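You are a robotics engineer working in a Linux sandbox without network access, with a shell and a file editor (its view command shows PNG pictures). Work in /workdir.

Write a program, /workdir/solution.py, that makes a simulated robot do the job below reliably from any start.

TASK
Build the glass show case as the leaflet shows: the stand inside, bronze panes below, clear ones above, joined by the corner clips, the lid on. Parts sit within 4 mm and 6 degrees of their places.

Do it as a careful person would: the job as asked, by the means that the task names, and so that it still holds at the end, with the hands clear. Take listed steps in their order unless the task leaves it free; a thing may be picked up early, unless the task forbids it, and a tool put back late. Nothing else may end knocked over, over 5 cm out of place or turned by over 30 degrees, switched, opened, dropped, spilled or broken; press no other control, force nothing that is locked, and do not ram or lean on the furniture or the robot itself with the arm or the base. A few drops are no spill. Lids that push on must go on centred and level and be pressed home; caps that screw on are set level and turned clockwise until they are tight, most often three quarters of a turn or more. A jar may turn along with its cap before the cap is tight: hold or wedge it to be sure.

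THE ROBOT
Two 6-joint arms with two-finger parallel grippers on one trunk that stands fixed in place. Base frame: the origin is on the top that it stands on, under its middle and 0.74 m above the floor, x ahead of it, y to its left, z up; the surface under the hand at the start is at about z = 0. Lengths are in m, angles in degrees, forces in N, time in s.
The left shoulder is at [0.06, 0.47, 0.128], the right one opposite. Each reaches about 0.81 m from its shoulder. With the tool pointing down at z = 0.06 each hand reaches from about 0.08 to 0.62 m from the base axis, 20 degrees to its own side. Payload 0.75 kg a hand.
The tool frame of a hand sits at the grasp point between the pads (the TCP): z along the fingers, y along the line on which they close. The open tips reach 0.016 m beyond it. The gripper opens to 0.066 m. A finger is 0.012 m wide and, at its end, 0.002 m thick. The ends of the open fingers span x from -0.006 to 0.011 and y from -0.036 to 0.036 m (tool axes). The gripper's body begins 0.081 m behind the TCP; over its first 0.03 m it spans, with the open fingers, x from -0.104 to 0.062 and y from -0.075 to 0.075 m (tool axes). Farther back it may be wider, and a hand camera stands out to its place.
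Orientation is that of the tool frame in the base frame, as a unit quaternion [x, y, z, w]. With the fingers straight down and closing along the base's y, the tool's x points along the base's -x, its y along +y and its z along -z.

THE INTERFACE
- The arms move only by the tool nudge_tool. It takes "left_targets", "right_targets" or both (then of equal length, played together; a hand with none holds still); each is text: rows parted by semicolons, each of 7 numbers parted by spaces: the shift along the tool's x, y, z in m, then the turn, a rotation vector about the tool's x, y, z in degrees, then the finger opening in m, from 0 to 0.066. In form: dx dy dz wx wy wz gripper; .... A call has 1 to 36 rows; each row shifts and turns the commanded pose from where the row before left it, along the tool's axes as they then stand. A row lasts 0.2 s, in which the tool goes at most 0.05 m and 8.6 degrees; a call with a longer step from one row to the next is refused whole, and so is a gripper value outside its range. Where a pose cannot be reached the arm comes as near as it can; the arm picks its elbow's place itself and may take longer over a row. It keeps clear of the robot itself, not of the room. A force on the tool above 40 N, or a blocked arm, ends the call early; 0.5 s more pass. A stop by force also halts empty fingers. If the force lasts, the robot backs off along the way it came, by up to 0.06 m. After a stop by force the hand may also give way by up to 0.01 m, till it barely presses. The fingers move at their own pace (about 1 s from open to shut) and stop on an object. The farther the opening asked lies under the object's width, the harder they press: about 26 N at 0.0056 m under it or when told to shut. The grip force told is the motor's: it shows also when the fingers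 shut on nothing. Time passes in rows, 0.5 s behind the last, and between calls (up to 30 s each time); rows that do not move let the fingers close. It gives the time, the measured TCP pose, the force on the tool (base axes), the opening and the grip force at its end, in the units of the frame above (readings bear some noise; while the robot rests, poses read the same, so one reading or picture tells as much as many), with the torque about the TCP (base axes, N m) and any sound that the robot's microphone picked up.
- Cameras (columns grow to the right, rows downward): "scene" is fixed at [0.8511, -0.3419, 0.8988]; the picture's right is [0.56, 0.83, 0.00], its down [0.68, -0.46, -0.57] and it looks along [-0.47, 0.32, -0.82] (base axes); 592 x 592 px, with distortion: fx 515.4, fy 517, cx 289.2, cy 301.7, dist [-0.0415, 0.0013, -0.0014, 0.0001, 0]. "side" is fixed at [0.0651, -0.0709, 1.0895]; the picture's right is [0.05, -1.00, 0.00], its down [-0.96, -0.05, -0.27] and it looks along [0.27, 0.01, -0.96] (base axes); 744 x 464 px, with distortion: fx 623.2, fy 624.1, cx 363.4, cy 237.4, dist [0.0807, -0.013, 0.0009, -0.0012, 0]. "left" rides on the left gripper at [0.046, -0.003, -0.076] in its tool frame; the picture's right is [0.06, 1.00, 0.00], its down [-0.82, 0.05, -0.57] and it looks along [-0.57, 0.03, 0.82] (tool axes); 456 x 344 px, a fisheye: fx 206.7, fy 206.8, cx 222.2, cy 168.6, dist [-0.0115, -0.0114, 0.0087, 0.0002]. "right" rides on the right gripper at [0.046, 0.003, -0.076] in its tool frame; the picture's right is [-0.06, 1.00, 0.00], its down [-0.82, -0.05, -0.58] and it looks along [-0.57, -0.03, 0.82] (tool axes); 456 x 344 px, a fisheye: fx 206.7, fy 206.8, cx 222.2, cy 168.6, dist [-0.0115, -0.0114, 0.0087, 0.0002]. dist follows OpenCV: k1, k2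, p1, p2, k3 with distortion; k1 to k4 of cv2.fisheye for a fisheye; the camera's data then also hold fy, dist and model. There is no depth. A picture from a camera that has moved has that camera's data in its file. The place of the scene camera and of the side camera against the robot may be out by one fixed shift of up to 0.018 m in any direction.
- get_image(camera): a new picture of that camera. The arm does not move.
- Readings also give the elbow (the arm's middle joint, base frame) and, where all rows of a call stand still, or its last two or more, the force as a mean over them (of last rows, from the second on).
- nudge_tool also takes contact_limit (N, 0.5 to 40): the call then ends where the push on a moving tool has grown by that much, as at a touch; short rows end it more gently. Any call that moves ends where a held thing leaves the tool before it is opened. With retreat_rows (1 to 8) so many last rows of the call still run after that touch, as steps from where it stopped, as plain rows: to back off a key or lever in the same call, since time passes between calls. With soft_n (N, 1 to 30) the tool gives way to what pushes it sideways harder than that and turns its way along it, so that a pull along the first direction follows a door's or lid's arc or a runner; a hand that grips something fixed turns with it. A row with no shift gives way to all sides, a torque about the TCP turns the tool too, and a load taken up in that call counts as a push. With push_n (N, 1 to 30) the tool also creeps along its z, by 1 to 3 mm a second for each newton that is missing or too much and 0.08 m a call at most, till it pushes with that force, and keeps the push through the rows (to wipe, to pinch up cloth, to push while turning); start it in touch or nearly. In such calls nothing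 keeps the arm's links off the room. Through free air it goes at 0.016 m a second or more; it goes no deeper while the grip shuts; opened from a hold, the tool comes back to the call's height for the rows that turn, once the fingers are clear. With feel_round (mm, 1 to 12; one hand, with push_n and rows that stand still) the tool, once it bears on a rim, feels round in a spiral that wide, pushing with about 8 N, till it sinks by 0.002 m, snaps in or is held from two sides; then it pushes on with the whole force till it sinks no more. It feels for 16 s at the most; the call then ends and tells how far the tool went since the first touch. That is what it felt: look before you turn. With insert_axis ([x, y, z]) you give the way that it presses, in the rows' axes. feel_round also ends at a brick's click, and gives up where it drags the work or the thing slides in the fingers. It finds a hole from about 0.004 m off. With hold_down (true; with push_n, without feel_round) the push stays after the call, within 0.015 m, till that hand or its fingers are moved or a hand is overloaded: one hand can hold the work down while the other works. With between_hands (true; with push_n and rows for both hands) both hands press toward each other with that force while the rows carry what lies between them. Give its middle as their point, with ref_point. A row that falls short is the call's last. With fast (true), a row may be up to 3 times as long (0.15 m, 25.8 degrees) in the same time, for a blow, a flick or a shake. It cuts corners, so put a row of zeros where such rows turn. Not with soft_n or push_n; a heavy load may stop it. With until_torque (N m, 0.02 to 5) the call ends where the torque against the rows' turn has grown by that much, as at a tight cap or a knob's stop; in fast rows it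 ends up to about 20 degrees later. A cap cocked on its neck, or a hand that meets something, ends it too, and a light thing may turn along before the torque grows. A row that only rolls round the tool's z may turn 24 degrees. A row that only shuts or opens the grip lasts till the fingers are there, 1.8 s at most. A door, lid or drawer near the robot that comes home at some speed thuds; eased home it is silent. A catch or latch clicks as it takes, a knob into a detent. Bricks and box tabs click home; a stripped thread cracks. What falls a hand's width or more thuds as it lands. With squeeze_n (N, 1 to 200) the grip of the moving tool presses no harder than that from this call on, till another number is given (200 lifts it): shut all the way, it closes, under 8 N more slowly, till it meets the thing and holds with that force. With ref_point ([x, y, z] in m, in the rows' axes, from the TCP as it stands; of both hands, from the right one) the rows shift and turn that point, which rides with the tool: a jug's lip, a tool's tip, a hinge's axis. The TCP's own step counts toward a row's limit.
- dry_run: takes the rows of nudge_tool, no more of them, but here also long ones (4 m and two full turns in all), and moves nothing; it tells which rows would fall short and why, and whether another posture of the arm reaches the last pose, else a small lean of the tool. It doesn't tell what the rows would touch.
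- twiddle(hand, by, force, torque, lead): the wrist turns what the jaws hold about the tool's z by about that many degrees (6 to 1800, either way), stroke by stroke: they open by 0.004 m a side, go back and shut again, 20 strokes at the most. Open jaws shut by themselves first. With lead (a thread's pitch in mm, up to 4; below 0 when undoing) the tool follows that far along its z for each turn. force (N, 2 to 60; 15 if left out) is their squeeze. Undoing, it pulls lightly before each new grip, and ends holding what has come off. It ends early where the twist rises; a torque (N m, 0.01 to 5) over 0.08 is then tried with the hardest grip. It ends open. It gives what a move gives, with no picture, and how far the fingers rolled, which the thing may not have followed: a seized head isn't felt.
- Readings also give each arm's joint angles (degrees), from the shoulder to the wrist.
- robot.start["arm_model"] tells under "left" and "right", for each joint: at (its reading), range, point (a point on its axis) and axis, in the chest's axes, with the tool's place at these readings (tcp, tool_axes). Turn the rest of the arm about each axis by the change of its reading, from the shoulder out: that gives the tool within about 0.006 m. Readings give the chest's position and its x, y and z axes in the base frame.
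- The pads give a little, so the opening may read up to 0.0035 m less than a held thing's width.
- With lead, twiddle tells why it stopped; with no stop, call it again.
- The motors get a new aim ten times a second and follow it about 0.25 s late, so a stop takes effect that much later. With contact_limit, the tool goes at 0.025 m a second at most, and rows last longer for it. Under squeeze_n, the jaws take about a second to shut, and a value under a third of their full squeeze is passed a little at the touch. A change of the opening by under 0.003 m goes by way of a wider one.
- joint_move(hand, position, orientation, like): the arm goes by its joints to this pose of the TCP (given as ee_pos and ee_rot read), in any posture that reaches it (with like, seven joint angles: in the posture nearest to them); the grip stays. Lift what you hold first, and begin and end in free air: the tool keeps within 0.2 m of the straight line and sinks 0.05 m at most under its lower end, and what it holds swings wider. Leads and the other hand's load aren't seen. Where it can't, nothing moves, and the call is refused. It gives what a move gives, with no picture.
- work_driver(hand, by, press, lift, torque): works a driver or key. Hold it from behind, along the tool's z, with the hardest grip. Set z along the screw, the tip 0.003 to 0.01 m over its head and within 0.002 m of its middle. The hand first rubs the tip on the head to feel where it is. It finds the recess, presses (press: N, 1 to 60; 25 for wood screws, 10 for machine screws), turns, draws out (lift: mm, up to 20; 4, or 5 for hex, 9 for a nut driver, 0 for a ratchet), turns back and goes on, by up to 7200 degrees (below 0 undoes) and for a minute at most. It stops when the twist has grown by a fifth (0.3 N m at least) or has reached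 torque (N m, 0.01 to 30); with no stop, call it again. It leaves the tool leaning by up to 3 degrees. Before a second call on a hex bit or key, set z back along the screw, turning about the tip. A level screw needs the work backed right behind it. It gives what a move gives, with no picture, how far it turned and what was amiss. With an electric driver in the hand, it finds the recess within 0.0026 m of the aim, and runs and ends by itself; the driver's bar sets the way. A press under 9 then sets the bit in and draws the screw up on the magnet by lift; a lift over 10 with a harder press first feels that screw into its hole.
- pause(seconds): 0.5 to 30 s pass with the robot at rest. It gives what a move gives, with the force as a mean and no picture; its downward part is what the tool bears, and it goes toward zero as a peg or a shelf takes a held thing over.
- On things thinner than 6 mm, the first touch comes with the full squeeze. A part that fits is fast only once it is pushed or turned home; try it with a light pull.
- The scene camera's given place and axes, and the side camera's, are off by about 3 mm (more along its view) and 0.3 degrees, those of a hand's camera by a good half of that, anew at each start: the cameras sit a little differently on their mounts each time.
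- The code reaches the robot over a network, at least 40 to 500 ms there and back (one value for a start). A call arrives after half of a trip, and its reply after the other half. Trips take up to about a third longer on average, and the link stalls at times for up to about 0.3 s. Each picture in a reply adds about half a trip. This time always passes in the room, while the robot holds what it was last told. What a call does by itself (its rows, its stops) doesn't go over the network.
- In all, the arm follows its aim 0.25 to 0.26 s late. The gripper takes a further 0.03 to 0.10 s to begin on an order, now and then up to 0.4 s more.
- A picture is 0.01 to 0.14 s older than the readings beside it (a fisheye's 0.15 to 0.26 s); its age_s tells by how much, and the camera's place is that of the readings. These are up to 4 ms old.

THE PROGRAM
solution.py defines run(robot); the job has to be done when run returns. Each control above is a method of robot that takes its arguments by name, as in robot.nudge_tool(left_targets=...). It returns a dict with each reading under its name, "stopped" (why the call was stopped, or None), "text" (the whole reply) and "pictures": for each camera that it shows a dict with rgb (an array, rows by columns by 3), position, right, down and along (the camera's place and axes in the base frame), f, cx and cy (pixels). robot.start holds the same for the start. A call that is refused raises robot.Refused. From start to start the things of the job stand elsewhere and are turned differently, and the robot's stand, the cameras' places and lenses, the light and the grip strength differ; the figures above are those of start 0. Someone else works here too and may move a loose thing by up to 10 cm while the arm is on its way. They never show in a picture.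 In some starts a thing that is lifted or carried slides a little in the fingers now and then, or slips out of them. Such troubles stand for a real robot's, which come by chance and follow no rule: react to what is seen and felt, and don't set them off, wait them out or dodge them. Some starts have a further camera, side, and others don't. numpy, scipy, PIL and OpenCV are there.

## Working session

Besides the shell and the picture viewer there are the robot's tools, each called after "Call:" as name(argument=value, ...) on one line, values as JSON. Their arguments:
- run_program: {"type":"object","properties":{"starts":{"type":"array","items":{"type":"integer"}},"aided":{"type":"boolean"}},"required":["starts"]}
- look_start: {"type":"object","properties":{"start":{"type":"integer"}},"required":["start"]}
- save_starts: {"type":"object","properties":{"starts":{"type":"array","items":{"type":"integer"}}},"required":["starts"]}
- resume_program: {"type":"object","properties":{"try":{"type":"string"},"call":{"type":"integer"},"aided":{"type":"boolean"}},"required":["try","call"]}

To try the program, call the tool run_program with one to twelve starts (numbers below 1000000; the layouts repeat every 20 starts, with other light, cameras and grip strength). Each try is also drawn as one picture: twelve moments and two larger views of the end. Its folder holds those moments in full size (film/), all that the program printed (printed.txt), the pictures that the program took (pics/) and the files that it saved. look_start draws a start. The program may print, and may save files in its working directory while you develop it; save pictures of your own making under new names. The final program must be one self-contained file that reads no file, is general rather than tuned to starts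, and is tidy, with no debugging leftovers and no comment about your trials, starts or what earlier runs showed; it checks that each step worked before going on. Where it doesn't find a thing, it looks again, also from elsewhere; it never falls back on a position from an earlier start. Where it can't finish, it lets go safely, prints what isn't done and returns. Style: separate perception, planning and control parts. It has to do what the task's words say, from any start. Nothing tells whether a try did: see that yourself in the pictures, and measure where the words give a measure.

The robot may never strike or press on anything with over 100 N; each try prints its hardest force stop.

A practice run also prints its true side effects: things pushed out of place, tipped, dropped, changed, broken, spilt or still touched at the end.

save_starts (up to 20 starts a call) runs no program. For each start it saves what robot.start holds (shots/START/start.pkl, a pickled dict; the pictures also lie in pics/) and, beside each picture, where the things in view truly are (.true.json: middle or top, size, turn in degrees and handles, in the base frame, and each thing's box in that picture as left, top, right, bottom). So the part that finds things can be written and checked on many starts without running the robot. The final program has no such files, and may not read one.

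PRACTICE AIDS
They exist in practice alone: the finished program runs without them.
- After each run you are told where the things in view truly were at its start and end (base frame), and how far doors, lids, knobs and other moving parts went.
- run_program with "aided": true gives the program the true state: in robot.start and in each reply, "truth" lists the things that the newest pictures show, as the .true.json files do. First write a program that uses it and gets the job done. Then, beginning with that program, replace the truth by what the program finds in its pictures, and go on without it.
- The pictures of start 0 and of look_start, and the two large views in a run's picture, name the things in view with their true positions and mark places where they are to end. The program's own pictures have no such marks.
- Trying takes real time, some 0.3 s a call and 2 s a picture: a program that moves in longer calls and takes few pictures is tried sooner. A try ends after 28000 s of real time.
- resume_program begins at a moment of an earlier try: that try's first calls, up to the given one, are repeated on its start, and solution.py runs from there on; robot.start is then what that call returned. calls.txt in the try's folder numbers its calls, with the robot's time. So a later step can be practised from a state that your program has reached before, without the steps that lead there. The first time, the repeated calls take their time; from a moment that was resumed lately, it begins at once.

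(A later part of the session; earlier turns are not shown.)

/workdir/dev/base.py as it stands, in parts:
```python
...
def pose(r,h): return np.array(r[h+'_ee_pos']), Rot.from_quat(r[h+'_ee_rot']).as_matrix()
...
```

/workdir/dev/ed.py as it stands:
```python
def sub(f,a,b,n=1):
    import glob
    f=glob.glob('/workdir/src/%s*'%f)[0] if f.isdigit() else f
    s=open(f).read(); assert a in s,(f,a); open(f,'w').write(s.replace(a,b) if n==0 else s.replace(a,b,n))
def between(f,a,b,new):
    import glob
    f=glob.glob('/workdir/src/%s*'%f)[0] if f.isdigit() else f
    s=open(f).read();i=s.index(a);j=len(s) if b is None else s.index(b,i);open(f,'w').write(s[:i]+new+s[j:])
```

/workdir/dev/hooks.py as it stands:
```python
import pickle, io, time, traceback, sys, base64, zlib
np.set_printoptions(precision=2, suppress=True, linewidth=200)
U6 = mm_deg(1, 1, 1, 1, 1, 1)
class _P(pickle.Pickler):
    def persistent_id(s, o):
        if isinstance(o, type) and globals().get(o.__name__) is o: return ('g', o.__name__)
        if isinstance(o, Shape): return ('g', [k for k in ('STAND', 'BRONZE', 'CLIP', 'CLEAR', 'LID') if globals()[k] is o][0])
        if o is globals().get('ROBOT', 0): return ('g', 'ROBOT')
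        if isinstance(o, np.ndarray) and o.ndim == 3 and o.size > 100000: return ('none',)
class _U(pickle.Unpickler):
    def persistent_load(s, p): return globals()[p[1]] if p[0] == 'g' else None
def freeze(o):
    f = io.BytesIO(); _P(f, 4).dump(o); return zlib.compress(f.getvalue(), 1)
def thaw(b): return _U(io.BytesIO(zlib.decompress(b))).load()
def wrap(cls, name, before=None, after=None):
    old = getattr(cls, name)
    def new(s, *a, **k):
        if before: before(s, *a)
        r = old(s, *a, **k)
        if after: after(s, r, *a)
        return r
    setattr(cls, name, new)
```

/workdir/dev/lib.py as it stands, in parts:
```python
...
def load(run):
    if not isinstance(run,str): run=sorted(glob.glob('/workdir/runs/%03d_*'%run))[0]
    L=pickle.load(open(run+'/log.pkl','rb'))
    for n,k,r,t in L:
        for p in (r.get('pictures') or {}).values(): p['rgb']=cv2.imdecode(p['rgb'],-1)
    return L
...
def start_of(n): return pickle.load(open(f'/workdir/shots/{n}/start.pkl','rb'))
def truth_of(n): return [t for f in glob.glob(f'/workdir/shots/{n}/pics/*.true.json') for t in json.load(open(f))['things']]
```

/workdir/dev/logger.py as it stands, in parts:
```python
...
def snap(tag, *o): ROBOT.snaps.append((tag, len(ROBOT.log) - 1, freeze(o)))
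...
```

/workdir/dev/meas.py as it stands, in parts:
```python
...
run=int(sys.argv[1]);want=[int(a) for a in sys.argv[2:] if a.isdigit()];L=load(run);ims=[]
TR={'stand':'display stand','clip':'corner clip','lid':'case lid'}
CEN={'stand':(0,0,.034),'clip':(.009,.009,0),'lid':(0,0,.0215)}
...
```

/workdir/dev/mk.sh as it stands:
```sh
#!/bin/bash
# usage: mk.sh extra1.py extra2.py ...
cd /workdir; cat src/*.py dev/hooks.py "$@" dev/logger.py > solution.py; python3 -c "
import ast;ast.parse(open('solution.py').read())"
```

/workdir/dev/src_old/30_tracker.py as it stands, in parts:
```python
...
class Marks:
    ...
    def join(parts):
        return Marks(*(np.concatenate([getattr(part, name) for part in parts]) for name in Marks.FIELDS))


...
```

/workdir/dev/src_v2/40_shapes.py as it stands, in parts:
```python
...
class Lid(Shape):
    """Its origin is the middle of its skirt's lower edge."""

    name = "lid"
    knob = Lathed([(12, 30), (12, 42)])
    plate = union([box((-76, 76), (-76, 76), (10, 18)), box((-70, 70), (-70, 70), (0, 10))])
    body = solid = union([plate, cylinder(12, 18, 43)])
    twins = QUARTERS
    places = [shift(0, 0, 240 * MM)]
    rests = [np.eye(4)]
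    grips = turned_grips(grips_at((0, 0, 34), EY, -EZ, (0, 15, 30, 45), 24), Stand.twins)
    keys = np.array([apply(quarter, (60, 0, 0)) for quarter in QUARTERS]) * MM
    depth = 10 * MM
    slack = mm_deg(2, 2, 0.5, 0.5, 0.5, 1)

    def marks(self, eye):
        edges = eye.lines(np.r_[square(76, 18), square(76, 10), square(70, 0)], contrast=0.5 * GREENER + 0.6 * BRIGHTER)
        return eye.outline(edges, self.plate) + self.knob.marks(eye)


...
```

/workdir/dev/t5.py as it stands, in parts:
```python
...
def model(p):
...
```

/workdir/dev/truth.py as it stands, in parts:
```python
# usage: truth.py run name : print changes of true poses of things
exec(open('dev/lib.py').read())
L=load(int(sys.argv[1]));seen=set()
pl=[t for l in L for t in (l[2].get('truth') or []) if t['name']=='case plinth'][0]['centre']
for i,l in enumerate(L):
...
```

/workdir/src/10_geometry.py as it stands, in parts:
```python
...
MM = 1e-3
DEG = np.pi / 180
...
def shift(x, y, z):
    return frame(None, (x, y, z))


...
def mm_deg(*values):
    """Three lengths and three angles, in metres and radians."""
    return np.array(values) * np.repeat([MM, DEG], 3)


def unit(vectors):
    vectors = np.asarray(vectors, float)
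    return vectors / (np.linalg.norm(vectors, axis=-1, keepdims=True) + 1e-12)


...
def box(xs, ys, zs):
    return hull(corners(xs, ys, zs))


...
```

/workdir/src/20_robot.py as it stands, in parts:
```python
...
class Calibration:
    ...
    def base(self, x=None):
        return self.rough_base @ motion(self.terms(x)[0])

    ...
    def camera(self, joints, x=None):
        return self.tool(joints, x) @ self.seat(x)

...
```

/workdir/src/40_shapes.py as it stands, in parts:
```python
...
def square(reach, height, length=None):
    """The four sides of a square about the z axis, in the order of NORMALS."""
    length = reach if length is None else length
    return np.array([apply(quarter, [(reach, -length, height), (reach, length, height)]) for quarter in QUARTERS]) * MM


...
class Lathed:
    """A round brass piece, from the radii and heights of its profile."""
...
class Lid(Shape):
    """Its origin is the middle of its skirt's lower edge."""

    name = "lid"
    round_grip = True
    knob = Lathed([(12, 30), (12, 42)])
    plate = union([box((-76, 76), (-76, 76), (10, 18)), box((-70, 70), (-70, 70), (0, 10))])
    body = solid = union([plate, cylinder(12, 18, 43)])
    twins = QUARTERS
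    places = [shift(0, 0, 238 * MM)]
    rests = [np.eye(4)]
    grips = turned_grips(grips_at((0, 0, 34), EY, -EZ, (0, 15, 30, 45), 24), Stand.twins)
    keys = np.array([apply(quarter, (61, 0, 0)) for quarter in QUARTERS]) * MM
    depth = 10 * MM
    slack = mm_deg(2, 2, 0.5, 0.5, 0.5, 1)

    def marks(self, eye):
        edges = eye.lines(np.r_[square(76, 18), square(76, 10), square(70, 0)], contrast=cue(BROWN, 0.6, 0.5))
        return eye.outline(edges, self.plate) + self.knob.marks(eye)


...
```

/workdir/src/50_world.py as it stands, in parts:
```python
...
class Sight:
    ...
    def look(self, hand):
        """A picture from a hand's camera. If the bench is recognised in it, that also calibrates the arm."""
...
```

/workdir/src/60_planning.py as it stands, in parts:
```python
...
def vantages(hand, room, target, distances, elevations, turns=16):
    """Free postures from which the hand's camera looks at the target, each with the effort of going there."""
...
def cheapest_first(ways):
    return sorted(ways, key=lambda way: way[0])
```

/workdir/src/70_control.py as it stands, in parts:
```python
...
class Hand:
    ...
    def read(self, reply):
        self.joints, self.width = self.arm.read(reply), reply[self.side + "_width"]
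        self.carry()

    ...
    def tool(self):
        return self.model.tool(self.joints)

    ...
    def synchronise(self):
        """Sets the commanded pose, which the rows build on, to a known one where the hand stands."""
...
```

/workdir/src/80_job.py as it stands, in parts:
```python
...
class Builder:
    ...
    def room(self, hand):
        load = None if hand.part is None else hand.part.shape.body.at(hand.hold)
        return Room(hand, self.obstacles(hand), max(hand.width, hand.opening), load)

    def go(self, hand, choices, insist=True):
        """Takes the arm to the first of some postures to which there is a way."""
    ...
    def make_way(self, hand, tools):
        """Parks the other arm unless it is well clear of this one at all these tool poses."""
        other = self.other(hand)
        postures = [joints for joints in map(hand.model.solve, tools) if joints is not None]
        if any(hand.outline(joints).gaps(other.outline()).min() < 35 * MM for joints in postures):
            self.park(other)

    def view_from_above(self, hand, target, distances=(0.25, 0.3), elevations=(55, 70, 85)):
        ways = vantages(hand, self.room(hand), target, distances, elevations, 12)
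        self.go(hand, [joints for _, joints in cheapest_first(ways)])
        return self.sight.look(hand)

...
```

View /workdir/v/a.png

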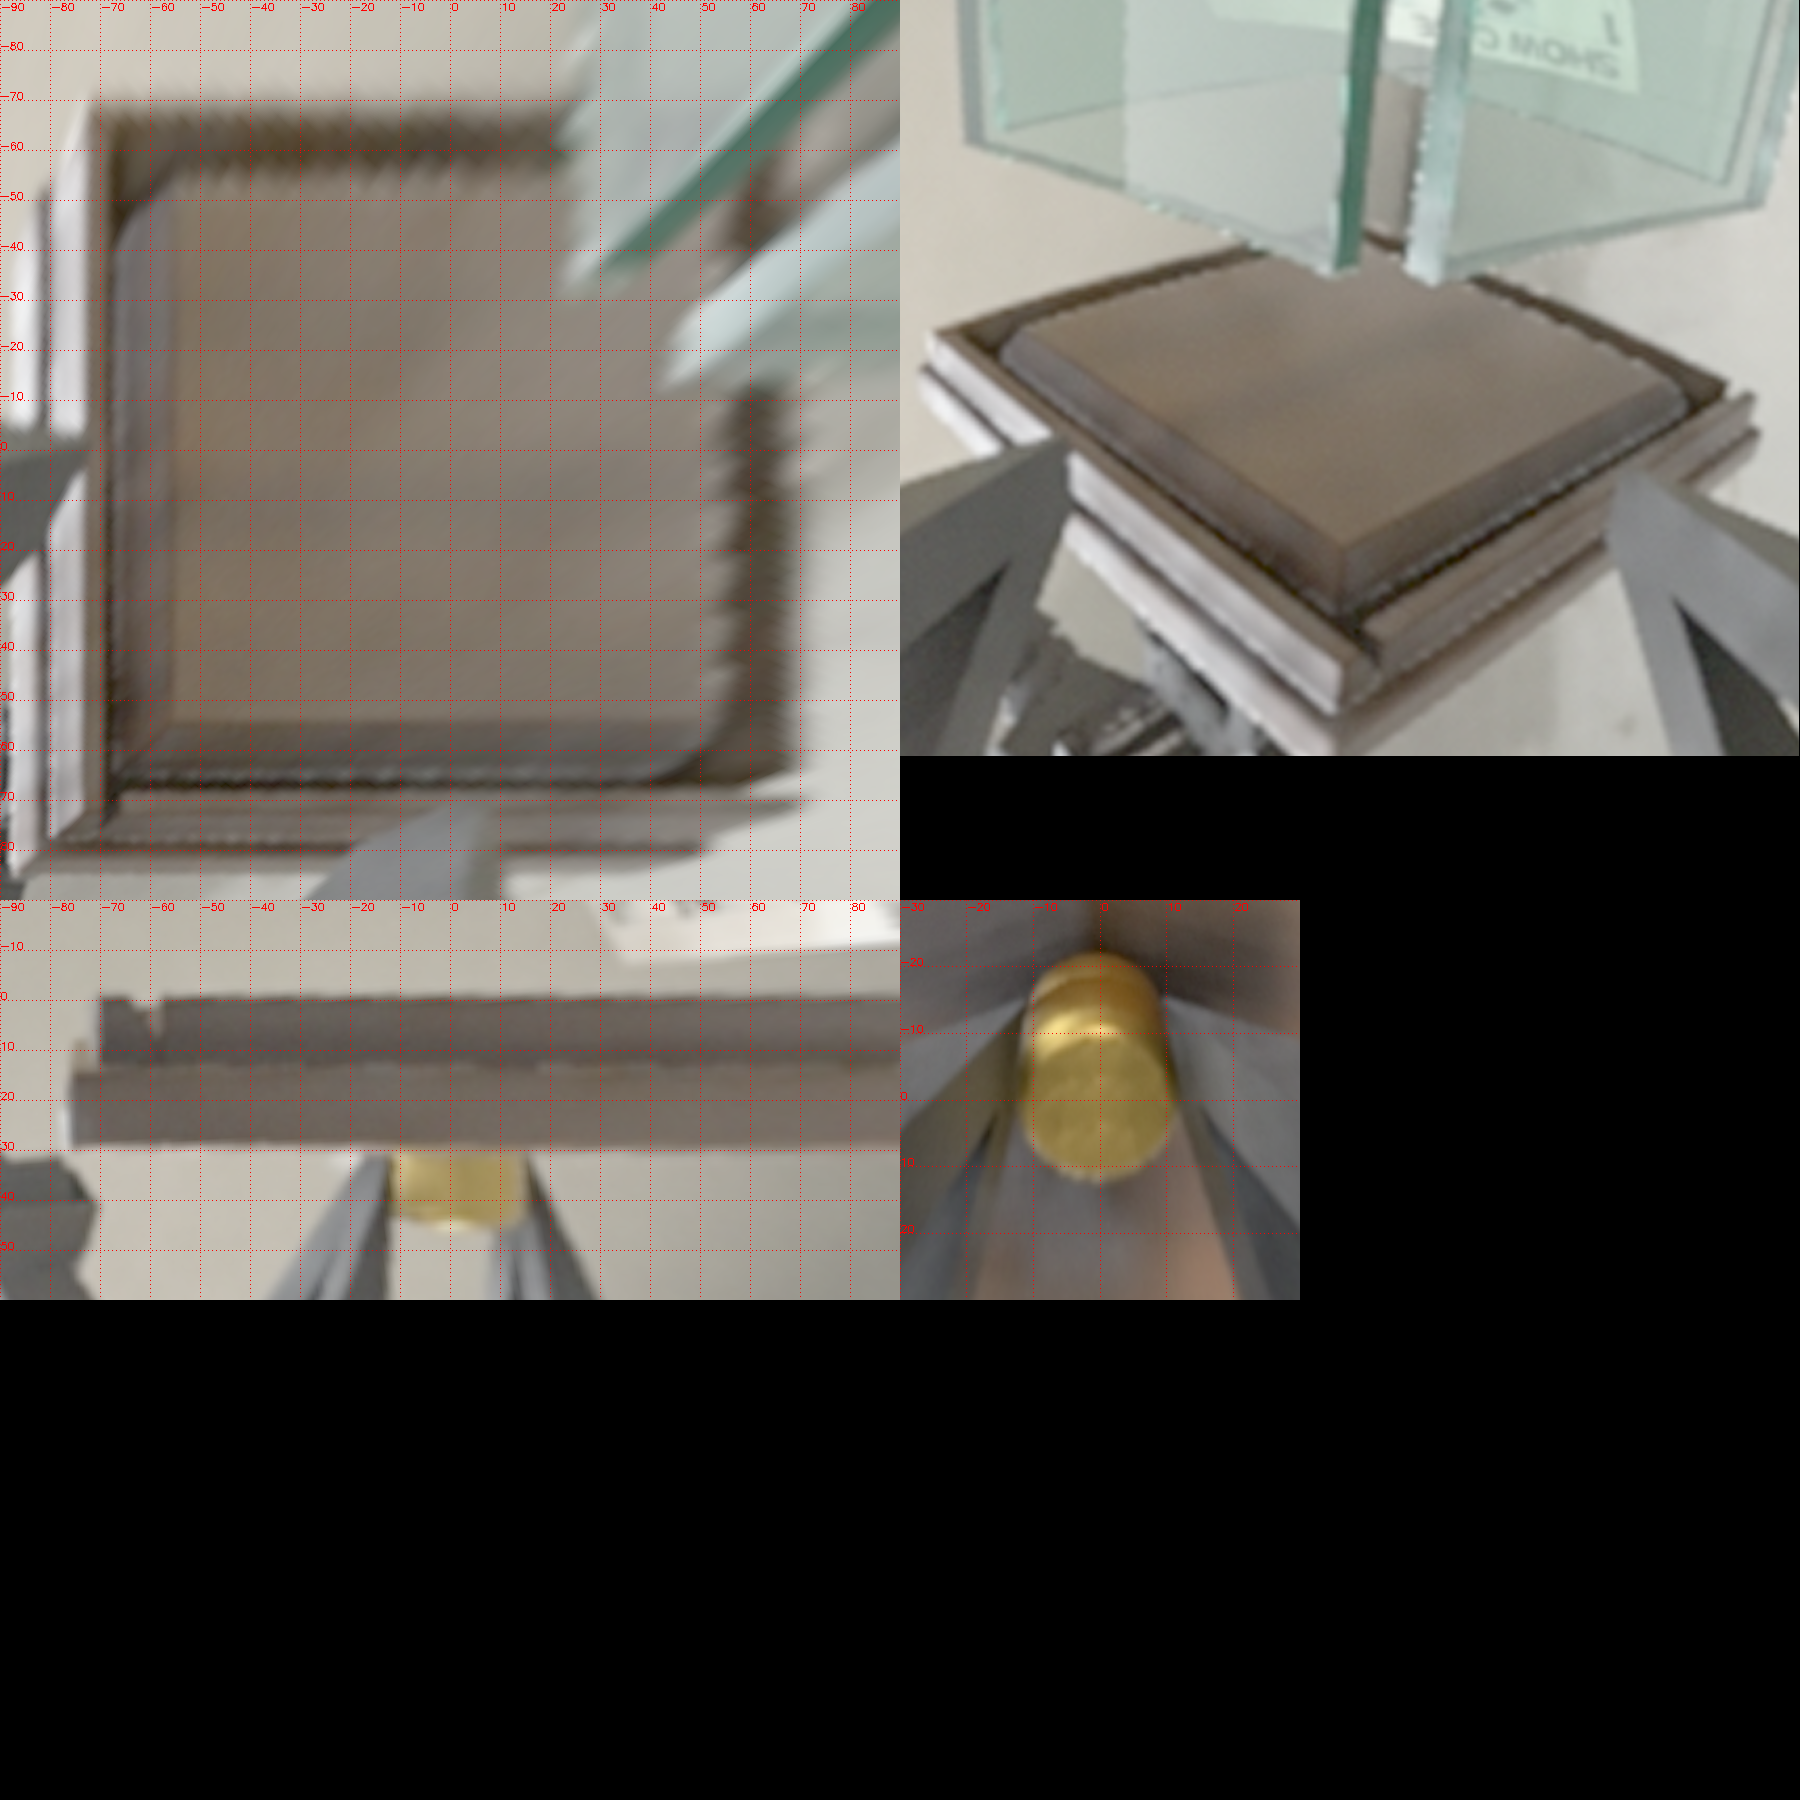

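```bash
cd /workdir; python3 - <<'E'
exec(open('dev/ed.py').read())
sub('40','Lathed([(12, 30), (12, 42)])','Lathed([(12, 28), (12, 42.5)])')
sub('40','box((-76, 76), (-76, 76), (10, 18)), box((-70, 70), (-70, 70), (0, 10))','box((-76, 76), (-76, 76), (8.3, 18)), box((-70.5, 70.5), (-70.5, 70.5), (0, 8.3))')
sub('40','square(76, 10), square(70, 0)','square(76, 8.3), square(70.5, 0)')
sub('40','shift(0, 0, 238 * MM)','shift(0, 0, 240 * MM)');sub('40','    depth = 10 * MM\n    slack = mm_deg(2, 2','    depth = 8 * MM\n    slack = mm_deg(2, 2')
E
cat > dev/t.py <<'E'
exec(open('dev/lib.py').read())
for n in range(20):
    T=truth_of(n);pl=[t for t in T if t['name']=='case plinth'][0]['centre'];S={}
    for t in T:
        if t['name'] in('corner clip','display stand','case lid'): S[(t['name'].split()[-1],*((np.subtract(t['centre'],(*pl[:2],0)))/MM).round().astype(int).tolist())]=t['tilt']
    print(n,pl[:2],'side' in start_of(n)['pictures'],' '.join('%s(%d,%d,%d)%s'%(k[0][0],*k[1:],'t%d'%v if v>2 else '') for k,v in sorted(S.items())))
E
python3 dev/t.py
```

```text
0 [0.305, 0.0] True c(2,288,31) c(42,368,31) c(84,308,31) c(120,382,31) l(59,-406,37) s(241,351,19)t83
1 [0.255, -0.05] True c(-73,387,31) c(-26,301,31) c(80,295,31) c(84,456,14)t90 l(52,-373,37) s(127,460,19)t83
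2 [0.305, 0.0] True c(-15,303,31) c(4,406,31) c(88,444,8)t90 c(98,357,31) l(20,-379,37) s(194,326,49)
3 [0.255, -0.05] True c(-86,349,31) c(-22,355,31) c(57,354,31) c(80,295,31) l(33,-346,37) s(163,362,49)
4 [0.255, -0.05] True c(-26,298,31) c(63,449,16) c(81,389,31) c(85,285,31) l(35,-423,36)t9 s(188,315,49)
5 [0.305, -0.05] True c(-82,279,31) c(-63,346,31) c(24,422,31) c(71,316,31) l(22,-363,37) s(158,383,49)
6 [0.305, 0.0] True c(-42,402,31) c(-38,343,31) c(28,419,31) c(29,331,31) l(30,-414,37) s(125,455,19)t83
7 [0.255, -0.05] True c(-42,222,31) c(-7,354,31) c(80,295,31) c(93,337,31) l(58,-390,37) s(177,213,49)
8 [0.255, -0.05] True c(-32,373,31) c(11,304,31) c(39,462,8)t90 c(90,340,31) l(87,-417,37) s(190,289,49)
9 [0.255, -0.05] True c(-59,319,31) c(-13,446,16) c(48,440,16) c(61,314,31) l(43,-435,34)t10 s(132,304,49)
10 [0.255, -0.05] True c(-49,457,14)t90 c(-12,343,31) c(69,319,31) c(120,453,16) l(55,-376,37) s(149,369,49)
11 [0.255, -0.05] True c(-60,357,31) c(-49,241,31) c(42,354,31) c(62,278,31) l(58,-395,37) s(188,297,49)
12 [0.305, 0.0] True c(-14,300,31) c(10,399,31) c(59,414,31) c(80,295,31) l(77,-412,37) s(230,374,34)
13 [0.255, -0.05] True c(-58,410,31) c(-29,359,31) c(33,452,16) c(101,393,31) l(44,-346,37) s(132,295,49)
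14 [0.305, -0.05] True c(-12,321,31) c(50,372,31) c(91,422,31) c(103,293,31) l(42,-393,37) s(160,398,49)
15 [0.255, -0.05] True c(-49,397,31) c(11,319,31) c(91,284,31) c(107,345,31) l(63,-411,37) s(194,319,49)
16 [0.255, -0.05] True c(-34,278,31) c(-23,385,31) c(72,399,31) c(110,275,31) l(112,-396,37) s(181,346,49)
17 [0.255, -0.05] True c(18,406,31) c(22,293,31) c(80,295,31) c(105,452,16) l(87,-434,35)t8 s(173,310,49)
18 [0.255, -0.05] True c(-10,290,31) c(36,379,31) c(95,322,31) c(101,268,31) l(102,-382,37) s(233,334,34)
19 [0.255, -0.05] True c(-41,380,31) c(37,275,31) c(59,458,16) c(80,295,31) l(37,-414,37) s(215,398,34)
```

```bash
cd /workdir; python3 - <<'E'
exec(open('dev/ed.py').read())
between('80','    def view_from_above','    def explore','''    def view_from_above(self, hand, target, unlike=(), distances=(0.22, 0.28)):
        """A picture of a spot, if possible from another direction than those of some earlier views."""
        def sameness(joints):
            sights = unit([target - pose[:3, 3] for pose in [hand.model.camera(joints)] + [view.pose for view in unlike]])
            return np.maximum(0, 40 * DEG - np.arccos(np.clip(sights[1:] @ sights[0], -1, 1))).max(initial=0)

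        ways = vantages(hand, self.room(hand), target, distances, (50, 66, 84), 12)
        self.go(hand, [joints for _, joints in cheapest_first((effort + sameness(joints), joints) for effort, joints in ways)])
        return self.sight.look(hand)

''')
E
cat > dev/x6.py <<'E'
def run(robot):
    B=Builder(robot);V=[]
    for hand in B.hands: hand.synchronise();V.append(B.sight.look(hand))
    for hand,spots in zip(B.hands,([(.02,.14),(.15,.34),(0,.35),(.06,.37)],[(.02,-.14),(.05,-.38)])):
        B.make_way(hand,[B.world.base@hand.arm.tool(hand.joints)])
        W=[]
        for x,y in spots: W.append(B.view_from_above(hand,np.array([x,y,.03]),W[1:]))
        V+=W
    snap('views',B,V)
E
dev/mk.sh dev/x6.py
```

```text
(no output)
```

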